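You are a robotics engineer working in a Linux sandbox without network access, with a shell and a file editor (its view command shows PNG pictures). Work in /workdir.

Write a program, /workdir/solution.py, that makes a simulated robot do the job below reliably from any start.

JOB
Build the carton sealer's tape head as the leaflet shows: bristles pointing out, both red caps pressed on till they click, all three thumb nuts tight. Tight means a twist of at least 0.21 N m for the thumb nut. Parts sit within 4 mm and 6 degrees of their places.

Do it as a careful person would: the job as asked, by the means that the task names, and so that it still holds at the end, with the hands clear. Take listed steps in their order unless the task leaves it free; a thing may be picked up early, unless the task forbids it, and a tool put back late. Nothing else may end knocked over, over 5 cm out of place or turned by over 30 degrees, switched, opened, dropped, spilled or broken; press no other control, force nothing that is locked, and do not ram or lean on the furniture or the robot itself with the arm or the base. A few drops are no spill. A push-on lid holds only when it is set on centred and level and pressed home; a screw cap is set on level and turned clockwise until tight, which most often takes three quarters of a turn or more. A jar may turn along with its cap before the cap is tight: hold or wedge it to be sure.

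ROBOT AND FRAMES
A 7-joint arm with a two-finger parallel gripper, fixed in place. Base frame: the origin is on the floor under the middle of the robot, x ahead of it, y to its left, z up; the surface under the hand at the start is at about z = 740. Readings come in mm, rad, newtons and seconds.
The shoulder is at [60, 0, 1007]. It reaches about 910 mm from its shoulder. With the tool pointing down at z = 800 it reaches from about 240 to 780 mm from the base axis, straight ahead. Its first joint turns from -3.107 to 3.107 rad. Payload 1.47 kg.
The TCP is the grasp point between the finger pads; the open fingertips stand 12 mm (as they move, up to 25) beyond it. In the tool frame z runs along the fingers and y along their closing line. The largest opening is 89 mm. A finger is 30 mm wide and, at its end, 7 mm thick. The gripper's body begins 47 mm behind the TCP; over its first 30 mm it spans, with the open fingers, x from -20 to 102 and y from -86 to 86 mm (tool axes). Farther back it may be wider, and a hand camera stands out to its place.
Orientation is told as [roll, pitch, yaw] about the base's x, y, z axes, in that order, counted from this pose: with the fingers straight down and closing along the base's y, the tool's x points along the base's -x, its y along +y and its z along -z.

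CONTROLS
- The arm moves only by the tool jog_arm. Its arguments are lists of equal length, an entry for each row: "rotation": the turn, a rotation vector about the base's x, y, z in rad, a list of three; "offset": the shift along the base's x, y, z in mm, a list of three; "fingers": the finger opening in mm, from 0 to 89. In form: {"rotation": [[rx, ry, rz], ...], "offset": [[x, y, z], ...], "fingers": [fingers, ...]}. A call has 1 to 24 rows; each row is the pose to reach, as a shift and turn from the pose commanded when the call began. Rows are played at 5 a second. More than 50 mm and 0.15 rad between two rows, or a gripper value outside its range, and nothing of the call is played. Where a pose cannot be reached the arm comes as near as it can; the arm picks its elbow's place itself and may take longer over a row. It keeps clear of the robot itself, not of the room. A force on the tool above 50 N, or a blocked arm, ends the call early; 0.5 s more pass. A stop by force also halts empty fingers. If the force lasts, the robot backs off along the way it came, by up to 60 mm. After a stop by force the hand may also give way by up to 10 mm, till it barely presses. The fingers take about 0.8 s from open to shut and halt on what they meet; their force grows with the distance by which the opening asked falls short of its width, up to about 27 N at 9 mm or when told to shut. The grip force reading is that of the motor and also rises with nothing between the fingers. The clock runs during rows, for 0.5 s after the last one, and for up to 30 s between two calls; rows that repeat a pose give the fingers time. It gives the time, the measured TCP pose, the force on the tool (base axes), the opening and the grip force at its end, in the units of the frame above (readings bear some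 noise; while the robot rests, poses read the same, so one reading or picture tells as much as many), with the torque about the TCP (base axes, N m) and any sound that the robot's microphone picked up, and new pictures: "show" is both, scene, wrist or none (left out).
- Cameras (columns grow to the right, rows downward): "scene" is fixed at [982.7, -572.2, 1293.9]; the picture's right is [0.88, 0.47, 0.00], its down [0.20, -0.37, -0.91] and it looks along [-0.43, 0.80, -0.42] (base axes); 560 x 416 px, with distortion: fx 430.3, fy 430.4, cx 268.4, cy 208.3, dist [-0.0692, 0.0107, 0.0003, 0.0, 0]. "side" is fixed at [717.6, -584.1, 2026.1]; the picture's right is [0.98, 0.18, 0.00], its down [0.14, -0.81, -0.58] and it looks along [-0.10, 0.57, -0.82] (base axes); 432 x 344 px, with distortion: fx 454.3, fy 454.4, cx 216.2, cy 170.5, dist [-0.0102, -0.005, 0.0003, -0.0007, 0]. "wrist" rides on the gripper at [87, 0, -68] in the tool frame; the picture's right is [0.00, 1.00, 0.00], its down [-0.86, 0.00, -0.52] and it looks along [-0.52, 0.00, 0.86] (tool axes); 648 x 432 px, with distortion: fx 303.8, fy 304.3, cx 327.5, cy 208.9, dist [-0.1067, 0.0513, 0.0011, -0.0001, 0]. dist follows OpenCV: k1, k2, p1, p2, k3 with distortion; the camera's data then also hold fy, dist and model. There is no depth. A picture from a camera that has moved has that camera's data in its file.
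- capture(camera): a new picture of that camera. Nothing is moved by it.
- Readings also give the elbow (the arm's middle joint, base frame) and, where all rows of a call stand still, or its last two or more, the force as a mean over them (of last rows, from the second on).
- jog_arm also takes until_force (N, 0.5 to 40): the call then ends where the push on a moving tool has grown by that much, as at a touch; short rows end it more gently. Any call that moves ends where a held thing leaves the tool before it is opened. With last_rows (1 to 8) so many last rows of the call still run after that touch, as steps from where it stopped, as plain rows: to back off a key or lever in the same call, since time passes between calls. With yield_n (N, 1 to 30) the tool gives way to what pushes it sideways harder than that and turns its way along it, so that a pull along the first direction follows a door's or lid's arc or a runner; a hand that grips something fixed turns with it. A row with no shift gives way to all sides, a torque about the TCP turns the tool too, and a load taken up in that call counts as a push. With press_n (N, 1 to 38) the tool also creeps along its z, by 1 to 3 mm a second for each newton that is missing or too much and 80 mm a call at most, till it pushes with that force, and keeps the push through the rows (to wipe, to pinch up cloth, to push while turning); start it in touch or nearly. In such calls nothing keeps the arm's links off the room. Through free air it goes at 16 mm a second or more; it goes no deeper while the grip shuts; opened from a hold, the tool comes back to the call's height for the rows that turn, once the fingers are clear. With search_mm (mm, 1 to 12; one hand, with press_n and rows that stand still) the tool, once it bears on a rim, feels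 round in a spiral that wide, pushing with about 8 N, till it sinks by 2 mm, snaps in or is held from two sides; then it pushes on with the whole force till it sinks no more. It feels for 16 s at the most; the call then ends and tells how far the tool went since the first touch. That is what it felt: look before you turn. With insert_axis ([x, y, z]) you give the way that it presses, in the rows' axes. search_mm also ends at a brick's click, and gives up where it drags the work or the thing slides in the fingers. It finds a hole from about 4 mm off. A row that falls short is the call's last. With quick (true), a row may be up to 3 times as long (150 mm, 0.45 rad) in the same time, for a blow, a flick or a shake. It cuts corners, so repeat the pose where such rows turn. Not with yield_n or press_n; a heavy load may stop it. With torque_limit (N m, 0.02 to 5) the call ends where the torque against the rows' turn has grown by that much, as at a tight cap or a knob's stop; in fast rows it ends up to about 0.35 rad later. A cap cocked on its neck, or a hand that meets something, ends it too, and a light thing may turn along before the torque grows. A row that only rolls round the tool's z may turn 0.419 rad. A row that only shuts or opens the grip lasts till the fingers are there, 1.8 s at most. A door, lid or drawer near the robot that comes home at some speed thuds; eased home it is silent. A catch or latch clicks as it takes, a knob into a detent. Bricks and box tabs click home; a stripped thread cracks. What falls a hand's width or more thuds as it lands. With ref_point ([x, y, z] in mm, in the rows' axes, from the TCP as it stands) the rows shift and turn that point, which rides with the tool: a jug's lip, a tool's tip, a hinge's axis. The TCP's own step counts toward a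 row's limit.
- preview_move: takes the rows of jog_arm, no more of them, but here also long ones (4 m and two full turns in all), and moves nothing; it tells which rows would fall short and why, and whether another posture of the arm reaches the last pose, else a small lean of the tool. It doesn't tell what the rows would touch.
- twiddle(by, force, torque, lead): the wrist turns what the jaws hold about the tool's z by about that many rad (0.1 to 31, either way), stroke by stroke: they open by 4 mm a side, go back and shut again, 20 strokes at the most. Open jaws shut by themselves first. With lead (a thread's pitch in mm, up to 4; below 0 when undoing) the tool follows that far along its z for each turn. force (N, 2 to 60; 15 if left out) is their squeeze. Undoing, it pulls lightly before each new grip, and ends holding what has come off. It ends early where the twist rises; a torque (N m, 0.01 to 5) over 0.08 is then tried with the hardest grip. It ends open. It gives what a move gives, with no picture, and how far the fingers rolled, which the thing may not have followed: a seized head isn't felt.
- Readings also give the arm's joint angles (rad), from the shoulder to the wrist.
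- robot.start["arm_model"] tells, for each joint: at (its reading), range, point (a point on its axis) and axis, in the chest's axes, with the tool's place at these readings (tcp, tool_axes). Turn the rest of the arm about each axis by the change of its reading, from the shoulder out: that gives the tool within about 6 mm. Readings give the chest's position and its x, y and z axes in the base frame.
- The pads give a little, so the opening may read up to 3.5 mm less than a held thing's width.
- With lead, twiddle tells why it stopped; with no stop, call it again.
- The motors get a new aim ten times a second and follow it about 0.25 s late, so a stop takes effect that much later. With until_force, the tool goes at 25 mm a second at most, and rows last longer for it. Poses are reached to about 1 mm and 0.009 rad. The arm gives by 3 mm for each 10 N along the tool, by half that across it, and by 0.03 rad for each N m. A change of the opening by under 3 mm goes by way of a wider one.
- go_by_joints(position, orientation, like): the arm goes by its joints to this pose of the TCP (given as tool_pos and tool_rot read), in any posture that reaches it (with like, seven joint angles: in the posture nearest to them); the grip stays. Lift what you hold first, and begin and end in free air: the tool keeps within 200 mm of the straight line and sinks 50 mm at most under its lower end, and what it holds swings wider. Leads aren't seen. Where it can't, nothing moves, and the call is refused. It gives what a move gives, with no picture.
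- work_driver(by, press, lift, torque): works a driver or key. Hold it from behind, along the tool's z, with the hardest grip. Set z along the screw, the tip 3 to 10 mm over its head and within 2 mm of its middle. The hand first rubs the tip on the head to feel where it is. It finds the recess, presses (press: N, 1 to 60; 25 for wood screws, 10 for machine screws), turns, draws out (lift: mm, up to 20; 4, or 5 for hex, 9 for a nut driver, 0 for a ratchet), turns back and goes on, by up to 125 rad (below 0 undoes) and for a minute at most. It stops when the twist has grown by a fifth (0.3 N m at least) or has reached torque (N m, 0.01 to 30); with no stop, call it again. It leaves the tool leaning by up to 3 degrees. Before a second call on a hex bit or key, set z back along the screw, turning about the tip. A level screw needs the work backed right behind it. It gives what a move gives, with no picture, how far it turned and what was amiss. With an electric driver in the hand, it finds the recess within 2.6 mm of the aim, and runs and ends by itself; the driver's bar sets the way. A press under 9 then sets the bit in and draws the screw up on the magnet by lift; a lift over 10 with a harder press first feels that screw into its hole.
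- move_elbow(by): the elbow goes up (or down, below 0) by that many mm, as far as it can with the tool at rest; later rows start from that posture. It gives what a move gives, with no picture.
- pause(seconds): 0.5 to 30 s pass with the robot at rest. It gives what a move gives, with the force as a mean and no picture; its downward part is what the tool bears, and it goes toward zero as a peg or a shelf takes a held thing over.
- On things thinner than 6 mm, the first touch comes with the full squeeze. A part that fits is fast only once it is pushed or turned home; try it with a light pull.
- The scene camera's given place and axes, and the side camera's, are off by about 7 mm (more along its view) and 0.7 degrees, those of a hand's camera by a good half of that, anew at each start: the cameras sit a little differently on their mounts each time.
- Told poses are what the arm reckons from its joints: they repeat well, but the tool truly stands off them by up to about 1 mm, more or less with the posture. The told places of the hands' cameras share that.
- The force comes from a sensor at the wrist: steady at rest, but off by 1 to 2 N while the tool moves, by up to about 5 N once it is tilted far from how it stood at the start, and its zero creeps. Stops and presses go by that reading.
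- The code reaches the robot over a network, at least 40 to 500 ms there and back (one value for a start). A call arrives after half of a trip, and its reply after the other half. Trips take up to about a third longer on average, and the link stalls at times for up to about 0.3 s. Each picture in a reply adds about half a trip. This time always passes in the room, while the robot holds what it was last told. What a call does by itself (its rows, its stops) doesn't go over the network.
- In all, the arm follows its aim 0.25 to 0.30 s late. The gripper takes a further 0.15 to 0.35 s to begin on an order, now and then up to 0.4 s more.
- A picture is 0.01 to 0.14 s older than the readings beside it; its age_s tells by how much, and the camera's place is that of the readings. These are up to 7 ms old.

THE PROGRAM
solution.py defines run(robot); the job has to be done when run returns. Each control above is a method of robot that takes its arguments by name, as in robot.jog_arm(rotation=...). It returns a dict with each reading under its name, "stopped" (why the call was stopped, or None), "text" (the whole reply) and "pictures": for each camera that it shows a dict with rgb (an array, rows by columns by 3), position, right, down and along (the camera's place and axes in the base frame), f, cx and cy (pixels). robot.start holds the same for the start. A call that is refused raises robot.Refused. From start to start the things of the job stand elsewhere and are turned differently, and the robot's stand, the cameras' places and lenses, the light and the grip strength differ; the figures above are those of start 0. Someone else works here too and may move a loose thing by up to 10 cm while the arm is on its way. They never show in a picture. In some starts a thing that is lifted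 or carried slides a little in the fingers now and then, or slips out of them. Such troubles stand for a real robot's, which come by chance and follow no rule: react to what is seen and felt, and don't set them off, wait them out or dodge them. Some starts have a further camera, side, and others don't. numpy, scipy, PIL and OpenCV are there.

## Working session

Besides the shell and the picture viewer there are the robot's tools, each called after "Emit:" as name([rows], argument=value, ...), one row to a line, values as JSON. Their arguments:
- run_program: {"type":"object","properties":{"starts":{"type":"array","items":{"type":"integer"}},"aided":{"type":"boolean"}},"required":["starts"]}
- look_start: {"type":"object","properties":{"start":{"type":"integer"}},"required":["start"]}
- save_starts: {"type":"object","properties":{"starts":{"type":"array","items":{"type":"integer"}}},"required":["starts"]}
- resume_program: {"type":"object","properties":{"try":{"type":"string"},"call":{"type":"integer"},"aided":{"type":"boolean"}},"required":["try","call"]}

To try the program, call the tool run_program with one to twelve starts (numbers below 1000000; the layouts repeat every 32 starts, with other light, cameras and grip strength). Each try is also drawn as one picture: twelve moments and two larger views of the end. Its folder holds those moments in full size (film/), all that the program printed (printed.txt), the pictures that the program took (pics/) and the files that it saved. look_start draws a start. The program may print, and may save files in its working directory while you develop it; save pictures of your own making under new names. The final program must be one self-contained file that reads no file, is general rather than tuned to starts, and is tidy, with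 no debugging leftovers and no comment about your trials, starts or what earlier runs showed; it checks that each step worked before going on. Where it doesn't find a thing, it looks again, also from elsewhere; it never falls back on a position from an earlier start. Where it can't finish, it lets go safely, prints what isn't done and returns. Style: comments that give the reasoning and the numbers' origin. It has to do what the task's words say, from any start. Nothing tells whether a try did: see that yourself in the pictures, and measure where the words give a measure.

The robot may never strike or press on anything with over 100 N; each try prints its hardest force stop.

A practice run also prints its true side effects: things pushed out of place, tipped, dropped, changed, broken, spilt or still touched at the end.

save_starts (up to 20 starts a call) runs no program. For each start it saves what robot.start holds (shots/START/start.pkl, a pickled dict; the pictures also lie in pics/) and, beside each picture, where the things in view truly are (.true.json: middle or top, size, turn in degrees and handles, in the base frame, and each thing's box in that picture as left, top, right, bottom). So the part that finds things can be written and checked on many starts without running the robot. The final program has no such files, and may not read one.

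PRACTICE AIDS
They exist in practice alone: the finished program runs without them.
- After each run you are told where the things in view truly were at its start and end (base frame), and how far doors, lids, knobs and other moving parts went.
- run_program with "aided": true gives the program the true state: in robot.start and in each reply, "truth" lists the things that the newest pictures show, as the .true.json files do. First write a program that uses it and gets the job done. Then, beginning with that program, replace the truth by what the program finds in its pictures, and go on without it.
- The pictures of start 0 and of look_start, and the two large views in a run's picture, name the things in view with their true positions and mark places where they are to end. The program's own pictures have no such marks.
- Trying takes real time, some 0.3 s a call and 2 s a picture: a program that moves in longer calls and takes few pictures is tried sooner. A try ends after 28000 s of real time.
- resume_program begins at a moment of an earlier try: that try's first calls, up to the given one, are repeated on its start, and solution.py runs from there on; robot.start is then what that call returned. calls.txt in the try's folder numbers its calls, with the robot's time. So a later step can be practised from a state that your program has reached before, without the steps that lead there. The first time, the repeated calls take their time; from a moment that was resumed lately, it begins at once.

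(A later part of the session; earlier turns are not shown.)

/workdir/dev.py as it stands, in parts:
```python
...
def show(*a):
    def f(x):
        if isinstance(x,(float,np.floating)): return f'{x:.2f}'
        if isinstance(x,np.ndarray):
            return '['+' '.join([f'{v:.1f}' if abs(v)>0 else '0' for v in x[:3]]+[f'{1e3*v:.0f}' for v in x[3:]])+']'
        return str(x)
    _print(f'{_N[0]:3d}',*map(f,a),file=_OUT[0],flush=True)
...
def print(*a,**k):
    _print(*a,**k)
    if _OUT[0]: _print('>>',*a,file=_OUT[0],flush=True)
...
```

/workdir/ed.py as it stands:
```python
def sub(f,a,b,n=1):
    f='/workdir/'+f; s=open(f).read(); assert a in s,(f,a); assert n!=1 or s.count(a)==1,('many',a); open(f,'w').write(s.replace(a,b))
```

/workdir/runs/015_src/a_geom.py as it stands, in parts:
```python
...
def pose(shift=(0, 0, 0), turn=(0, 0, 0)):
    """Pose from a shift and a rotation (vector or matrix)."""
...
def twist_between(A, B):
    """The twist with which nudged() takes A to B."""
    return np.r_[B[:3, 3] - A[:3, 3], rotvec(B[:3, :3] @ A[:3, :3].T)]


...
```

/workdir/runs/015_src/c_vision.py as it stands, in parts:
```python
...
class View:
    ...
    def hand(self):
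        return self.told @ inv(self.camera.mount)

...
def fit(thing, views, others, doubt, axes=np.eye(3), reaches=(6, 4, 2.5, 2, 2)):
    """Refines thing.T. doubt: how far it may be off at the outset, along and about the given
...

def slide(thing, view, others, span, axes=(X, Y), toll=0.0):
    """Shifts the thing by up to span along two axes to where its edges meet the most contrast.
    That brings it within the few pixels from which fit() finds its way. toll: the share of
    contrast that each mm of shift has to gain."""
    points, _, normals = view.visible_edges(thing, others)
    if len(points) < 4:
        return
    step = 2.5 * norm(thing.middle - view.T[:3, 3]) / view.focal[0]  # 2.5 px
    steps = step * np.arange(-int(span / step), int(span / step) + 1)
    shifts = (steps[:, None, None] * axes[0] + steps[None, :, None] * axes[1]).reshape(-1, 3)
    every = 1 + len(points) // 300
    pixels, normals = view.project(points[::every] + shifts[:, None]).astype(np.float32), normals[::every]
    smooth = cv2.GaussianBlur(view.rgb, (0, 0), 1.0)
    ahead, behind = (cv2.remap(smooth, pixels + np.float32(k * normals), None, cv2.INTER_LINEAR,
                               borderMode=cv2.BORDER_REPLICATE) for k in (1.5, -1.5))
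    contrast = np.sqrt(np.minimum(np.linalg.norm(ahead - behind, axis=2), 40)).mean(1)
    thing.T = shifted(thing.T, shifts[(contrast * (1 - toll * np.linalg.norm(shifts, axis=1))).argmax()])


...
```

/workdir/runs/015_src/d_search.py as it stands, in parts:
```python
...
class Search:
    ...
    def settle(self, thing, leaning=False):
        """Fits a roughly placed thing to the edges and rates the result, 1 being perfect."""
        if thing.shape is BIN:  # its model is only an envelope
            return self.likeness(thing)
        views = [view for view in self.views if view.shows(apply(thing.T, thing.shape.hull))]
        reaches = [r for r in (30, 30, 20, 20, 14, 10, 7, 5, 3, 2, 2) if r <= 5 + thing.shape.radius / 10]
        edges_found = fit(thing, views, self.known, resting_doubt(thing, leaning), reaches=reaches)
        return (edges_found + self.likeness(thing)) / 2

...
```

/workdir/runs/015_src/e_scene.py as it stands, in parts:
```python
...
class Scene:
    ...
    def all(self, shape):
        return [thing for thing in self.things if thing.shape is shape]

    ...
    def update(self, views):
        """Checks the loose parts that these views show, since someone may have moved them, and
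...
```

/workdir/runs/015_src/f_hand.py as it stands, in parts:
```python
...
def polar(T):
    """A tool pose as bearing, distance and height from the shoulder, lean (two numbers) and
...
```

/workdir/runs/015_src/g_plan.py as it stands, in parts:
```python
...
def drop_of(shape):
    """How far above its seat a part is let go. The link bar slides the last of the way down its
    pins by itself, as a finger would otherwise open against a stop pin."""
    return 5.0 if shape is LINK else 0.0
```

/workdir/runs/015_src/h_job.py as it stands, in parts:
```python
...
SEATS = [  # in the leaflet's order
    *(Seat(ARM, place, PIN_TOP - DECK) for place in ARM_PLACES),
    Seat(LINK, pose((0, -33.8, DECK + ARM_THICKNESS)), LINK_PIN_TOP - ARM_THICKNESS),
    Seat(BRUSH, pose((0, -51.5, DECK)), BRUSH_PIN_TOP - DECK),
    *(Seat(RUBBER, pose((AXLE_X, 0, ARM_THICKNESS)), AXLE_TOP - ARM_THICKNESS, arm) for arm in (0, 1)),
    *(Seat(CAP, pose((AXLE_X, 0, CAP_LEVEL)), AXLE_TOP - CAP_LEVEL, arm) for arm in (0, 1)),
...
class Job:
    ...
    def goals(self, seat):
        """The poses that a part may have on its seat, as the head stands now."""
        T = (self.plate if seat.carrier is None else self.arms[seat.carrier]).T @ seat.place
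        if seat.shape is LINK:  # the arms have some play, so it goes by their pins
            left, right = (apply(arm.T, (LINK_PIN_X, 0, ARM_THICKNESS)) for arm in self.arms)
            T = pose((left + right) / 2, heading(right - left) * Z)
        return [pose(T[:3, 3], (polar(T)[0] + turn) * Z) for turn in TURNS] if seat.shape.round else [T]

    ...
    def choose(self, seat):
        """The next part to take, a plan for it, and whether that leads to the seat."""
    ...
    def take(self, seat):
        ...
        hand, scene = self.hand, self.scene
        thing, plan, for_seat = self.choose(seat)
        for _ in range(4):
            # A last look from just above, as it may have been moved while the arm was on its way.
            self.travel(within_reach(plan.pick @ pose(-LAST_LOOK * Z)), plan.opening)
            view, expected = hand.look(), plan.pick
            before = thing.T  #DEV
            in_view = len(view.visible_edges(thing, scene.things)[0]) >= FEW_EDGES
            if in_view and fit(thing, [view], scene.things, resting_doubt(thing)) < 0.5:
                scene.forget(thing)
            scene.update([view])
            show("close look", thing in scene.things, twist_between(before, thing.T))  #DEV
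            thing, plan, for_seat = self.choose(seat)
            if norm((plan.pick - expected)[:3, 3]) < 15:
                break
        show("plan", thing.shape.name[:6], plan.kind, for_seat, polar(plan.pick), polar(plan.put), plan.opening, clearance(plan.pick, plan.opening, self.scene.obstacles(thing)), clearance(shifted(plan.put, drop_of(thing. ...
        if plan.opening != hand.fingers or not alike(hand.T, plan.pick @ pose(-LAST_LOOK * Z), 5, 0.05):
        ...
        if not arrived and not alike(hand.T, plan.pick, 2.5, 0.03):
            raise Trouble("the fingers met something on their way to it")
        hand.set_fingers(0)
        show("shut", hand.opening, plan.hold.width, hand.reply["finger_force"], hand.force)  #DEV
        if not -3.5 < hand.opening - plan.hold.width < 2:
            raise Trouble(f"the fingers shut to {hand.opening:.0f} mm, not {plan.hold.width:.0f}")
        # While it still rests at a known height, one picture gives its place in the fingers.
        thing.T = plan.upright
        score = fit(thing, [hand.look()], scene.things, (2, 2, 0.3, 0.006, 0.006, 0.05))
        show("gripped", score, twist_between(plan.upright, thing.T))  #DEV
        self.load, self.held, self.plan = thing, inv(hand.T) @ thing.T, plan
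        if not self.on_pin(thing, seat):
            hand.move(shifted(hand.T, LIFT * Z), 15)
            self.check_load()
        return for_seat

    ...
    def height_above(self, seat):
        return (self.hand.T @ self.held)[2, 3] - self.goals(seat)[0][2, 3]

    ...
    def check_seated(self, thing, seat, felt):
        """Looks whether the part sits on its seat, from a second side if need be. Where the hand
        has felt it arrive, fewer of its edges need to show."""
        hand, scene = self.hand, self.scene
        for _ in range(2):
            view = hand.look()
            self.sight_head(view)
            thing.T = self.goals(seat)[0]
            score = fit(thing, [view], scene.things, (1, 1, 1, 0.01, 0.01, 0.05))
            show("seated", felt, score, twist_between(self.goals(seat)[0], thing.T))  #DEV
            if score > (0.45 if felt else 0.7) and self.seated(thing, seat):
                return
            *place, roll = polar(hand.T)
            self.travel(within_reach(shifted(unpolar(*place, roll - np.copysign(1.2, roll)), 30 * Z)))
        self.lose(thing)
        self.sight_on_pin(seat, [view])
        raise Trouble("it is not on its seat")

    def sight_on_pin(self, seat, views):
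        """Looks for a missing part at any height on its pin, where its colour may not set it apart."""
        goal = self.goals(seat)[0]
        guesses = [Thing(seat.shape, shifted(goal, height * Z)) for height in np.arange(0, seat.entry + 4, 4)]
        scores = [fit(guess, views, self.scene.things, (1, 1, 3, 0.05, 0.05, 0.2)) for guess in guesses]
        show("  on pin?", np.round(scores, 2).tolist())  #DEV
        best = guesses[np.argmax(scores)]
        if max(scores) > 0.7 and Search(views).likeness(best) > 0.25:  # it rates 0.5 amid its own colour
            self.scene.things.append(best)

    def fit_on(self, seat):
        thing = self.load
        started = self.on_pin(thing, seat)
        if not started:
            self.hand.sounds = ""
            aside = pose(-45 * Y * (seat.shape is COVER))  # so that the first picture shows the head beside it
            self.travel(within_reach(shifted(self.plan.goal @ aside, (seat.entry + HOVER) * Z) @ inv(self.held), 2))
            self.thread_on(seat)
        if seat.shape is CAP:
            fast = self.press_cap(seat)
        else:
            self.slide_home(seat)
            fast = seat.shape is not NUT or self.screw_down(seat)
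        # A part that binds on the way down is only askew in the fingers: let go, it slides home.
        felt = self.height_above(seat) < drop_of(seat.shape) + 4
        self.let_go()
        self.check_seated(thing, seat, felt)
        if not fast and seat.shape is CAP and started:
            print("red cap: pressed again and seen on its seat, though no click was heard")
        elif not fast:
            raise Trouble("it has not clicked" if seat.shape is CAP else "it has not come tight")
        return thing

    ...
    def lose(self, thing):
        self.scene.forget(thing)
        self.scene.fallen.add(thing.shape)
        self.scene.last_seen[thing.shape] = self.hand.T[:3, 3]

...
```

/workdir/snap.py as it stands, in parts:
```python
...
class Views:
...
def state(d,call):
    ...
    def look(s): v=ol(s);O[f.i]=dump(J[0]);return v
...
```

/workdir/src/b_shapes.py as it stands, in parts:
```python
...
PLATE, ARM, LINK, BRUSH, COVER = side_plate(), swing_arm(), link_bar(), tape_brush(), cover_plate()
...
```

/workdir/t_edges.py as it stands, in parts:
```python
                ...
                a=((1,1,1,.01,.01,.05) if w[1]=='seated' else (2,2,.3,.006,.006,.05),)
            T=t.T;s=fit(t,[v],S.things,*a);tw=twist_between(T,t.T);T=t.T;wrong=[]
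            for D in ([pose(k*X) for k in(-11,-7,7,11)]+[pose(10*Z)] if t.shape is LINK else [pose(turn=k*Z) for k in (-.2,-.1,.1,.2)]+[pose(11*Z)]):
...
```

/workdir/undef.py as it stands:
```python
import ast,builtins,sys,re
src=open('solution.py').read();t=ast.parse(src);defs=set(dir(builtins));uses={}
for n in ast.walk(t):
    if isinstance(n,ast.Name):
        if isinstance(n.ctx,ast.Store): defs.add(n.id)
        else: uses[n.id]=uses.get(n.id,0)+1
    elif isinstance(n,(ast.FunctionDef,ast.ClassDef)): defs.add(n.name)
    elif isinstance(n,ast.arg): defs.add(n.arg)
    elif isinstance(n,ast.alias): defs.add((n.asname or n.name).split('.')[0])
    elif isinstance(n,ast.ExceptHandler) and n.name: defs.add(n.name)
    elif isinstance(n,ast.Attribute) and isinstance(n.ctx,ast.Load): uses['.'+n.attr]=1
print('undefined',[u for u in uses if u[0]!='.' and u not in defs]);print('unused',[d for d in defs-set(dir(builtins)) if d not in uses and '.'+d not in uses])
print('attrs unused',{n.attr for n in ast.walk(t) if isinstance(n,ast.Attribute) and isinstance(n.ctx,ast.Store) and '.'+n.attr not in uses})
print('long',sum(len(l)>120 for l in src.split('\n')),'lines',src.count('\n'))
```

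View /tmp/a.png

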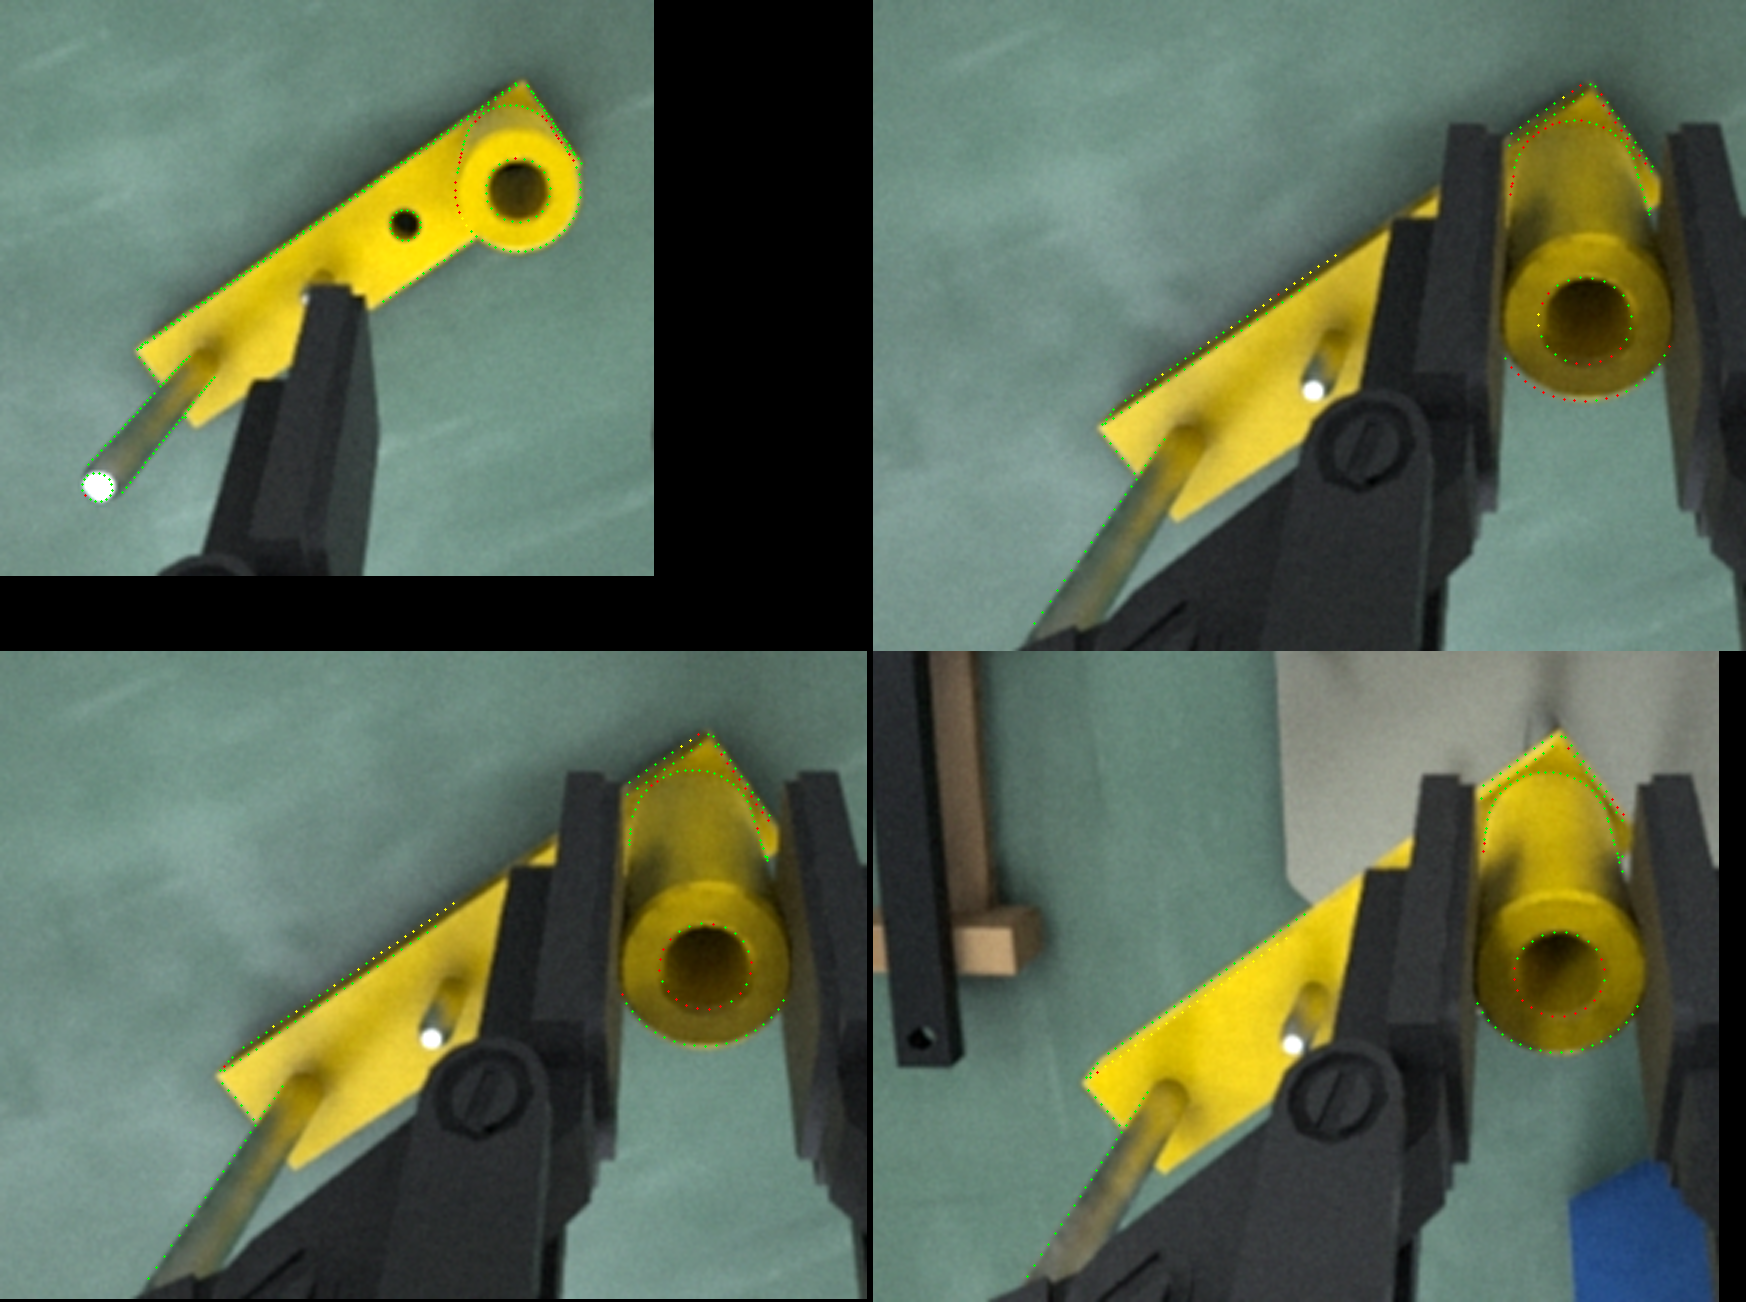

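```bash
cd /workdir && export OMP_NUM_THREADS=1 OPENBLAS_NUM_THREADS=1 && cat > /tmp/e6.py <<'E'
import sys;sys.path.insert(0,'/workdir')
from ed import sub
sub('src/c_vision.py','''def slide(thing, view,''','''def locate(thing, views, others, doubt, **options):
    """As fit(), but the link bar is tried at several places along its length, since its long
    edges give no pull that way."""
    first, results = thing.T, []
    for shift in (0, -5, 5, -10, 10, -15, 15) if thing.shape is LINK else (0,):
        thing.T = first @ pose(shift * X)
        score = fit(thing, views, others, doubt, **options)
        results.append((score - 0.003 * abs(shift), score, thing.T))
    _, score, thing.T = max(results, key=lambda result: result[0])
    return score


def slide(thing, view,''')
sub('src/d_search.py','edges_found = fit(thing,','edges_found = locate(thing,')
f='src/h_job.py'
sub(f,'if in_view and fit(thing,','if in_view and locate(thing,')
sub(f,'''        score = fit(thing, [hand.look()], scene.things, (2, 2, 0.3, 0.006, 0.006, 0.05))
        show("gripped", score, twist_between(plan.upright, thing.T))  #DEV
''','''        score = (  #DEV
        locate(thing, [hand.look()], scene.things, (2, 2, 0.3, 0.006, 0.006, 0.05))
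        )  #DEV
        show("gripped", score, twist_between(plan.upright, thing.T))  #DEV
''')
sub(f,'score = fit(thing, [view], scene.things, (1, 1, 1, 0.01, 0.01, 0.05))','score = locate(thing, [view], scene.things, (1, 1, 1, 0.01, 0.01, 0.05))')
sub(f,'(0.45 if felt else 0.7)','(0.55 if felt else 0.7)')
sub(f,'''        felt = self.height_above(seat) < drop_of(seat.shape) + 4
''','''        # The link bar's far end cannot be felt, as the bar just tips in the fingers.
        felt = self.height_above(seat) < 4 and seat.shape is not LINK
''')
sub(f,'scores = [fit(guess, views,','scores = [locate(guess, views,')
E
python3 /tmp/e6.py
sed -i 's/T=t.T;s=fit(t/T=t.T;s=(fit if w[1]=="held" else locate)(t/' t_edges.py; python3 t_edges.py link runs/01[45]_start* > /tmp/p1.txt & python3 t_stock.py runs/015_start76 runs/015_start69; wait; cat /tmp/p1.txt; cat > /tmp/t6.py <<'E'
import sys;sys.path.insert(0,'/workdir')
from snap import *
lib._OUT[0]=sys.stdout
d='runs/015_start76'
j,V=state(d,81);l=j.scene.all(LINK)[0];l.mounted=False;j.lose(l);t0=time.time()
j.scene.update([V[79],V[81],V[87]]);print(time.time()-t0)
l=j.scene.all(LINK)[0];lib.show(twist_between(j.goals(SEATS[2])[0],l.T))
t,p,ok=j.choose(SEATS[2]);lib.show(t.shape.name,p.kind,ok,p.hold,polar(p.pick))
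E
python3 /tmp/t6.py
```

```text
015_start76 13 88s mount [ 86.48  -0.05 -67.66] missing [] low [(0.68, 'link b'), (0.86, 'black ')] err [(2.3, 'red ca'), (2.6, 'link b')]
015_start69 13 83s mount [ 86.55   0.11 -67.86] missing [] low [(0.79, 'link b'), (0.83, 'swing ')] err [(2.0, 'swing '), (3.8, 'cover ')]
gripped 24 median new/old/wrong/mm/mrad [0.87 0.91 0.62 0.49 1.92] max [ 0.71 11.81 12.23]
   low [(0.72, 0.61, '4_56:74'), (0.81, 0.51, '4_52:73'), (0.81, 0.71, '5_90:77'), (0.81, 0.62, '5_64:75'), (0.83, 0.53, '4_49:69'), (0.83, 0.6, '4_50:69'), (0.84, 0.55, '4_54:101')]
held 50 median new/old/wrong/mm/mrad [0.87 0.92 0.57 0.03 0.96] max [1.   0.2  4.71]
   low [(0.56, 1.0, '5_76:72'), (0.58, 1.0, '5_76:74'), (0.78, 0.68, '5_90:80'), (0.79, 0.53, '5_65:79'), (0.79, 0.54, '5_65:81'), (0.79, 0.55, '4_50:91'), (0.81, 0.59, '5_90:82')]
seated 23 median new/old/wrong/mm/mrad [0.95 0.96 0.74 0.57 4.6 ] max [ 0.89 14.24  9.43]
   low [(0.68, 0.68, '5_76:79'), (0.78, 0.7, '4_56:84'), (0.86, 0.59, '4_50:96'), (0.92, 0.69, '4_63:79'), (0.92, 0.79, '4_40:80'), (0.92, 0.82, '5_68:84'), (0.92, 0.89, '5_67:81')]
  0   found: [('link ba', 589, 309, 769, 0.11, 0.91)]
63.63064789772034
  0 [-8.7 -9.3 9.6 -114 -137 -3133]
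  0 link bar 0 False Hold(spot=(-67, 0, 3.4), width=15.8, depth=2.4, across=array([0., 1., 0.])) [0.5 553.2 798.6 -101 307 285]
```

```bash
cd /workdir && ls && wc -l src/*.py
```

```text
base0.py
build.py
chaos.py
dbg.py
dev.py
ed.py
exp1.py
exp2.py
geo.py
lg.sh
lib.py
m.npy
mont.py
ov.py
pics
pv.py
raw.py
replay.py
runs
sf2.py
sf3.py
sf4.py
shapefit.py
short.py
shots
snap.py
solution.py
src
start0
t_at.py
t_body.py
t_bright.py
t_cal.py
t_cal2.py
t_cls.py
t_col.py
t_dims.py
t_drop.py
t_edges.py
t_fail.py
t_fall.py
t_harvest.py
t_map.py
t_mount.py
t_onpin.py
t_plan.py
t_pre.py
t_scores.py
t_slid.py
t_stock.py
t_survey.py
t_zoom.py
tr.py
undef.py
v
   213 src/a_geom.py
   156 src/b_shapes.py
   269 src/c_vision.py
   294 src/d_search.py
    94 src/e_scene.py
   130 src/f_hand.py
   183 src/g_plan.py
   599 src/h_job.py
    17 src/z_run.py
  1955 total
```

```bash
cd /workdir && cat build.py && python3 build.py final && python3 undef.py; grep -n "DEV\|show\b\|truth\|pickle\|open(" solution.py | head -30; wc -l solution.py
```

```text
import glob,sys
src=''.join(open(f).read() for f in sorted(glob.glob('/workdir/src/*.py')))
if 'final' in sys.argv: src=''.join(l for l in src.splitlines(True) if not l.rstrip().endswith('#DEV'))
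else:
    for a in sys.argv[1:]: src+='\n'+open(a).read()
    src+=open('/workdir/dev.py').read()
compile(src,'s','exec');open('/workdir/solution.py','w').write(src);print(src.count('\n'),'lines')
1928 lines
undefined []
unused ['_', 'run']
attrs unused set()
long 0 lines 1928
178:        elsewhere their chamfers show two edges. Of a bare pin only the flanks count."""
224:    """solids: its body. edges: those that show well, besides its cylinders' contours. colours:
400:PALM = box(-20, 22, -56, 56, -77, -45)  # the body's front, 2 mm too large: it can show at a picture's foot
614:    they all show the plate in one place, flat on the bench. Returns whether they then do."""
689:        """Map of the share of the views, counted as quorum at least, that show one of these
965:        """Checks the loose parts that these views show, since someone may have moved them, and
1780:        has felt it arrive, fewer of its edges need to show."""
1928 solution.py
```

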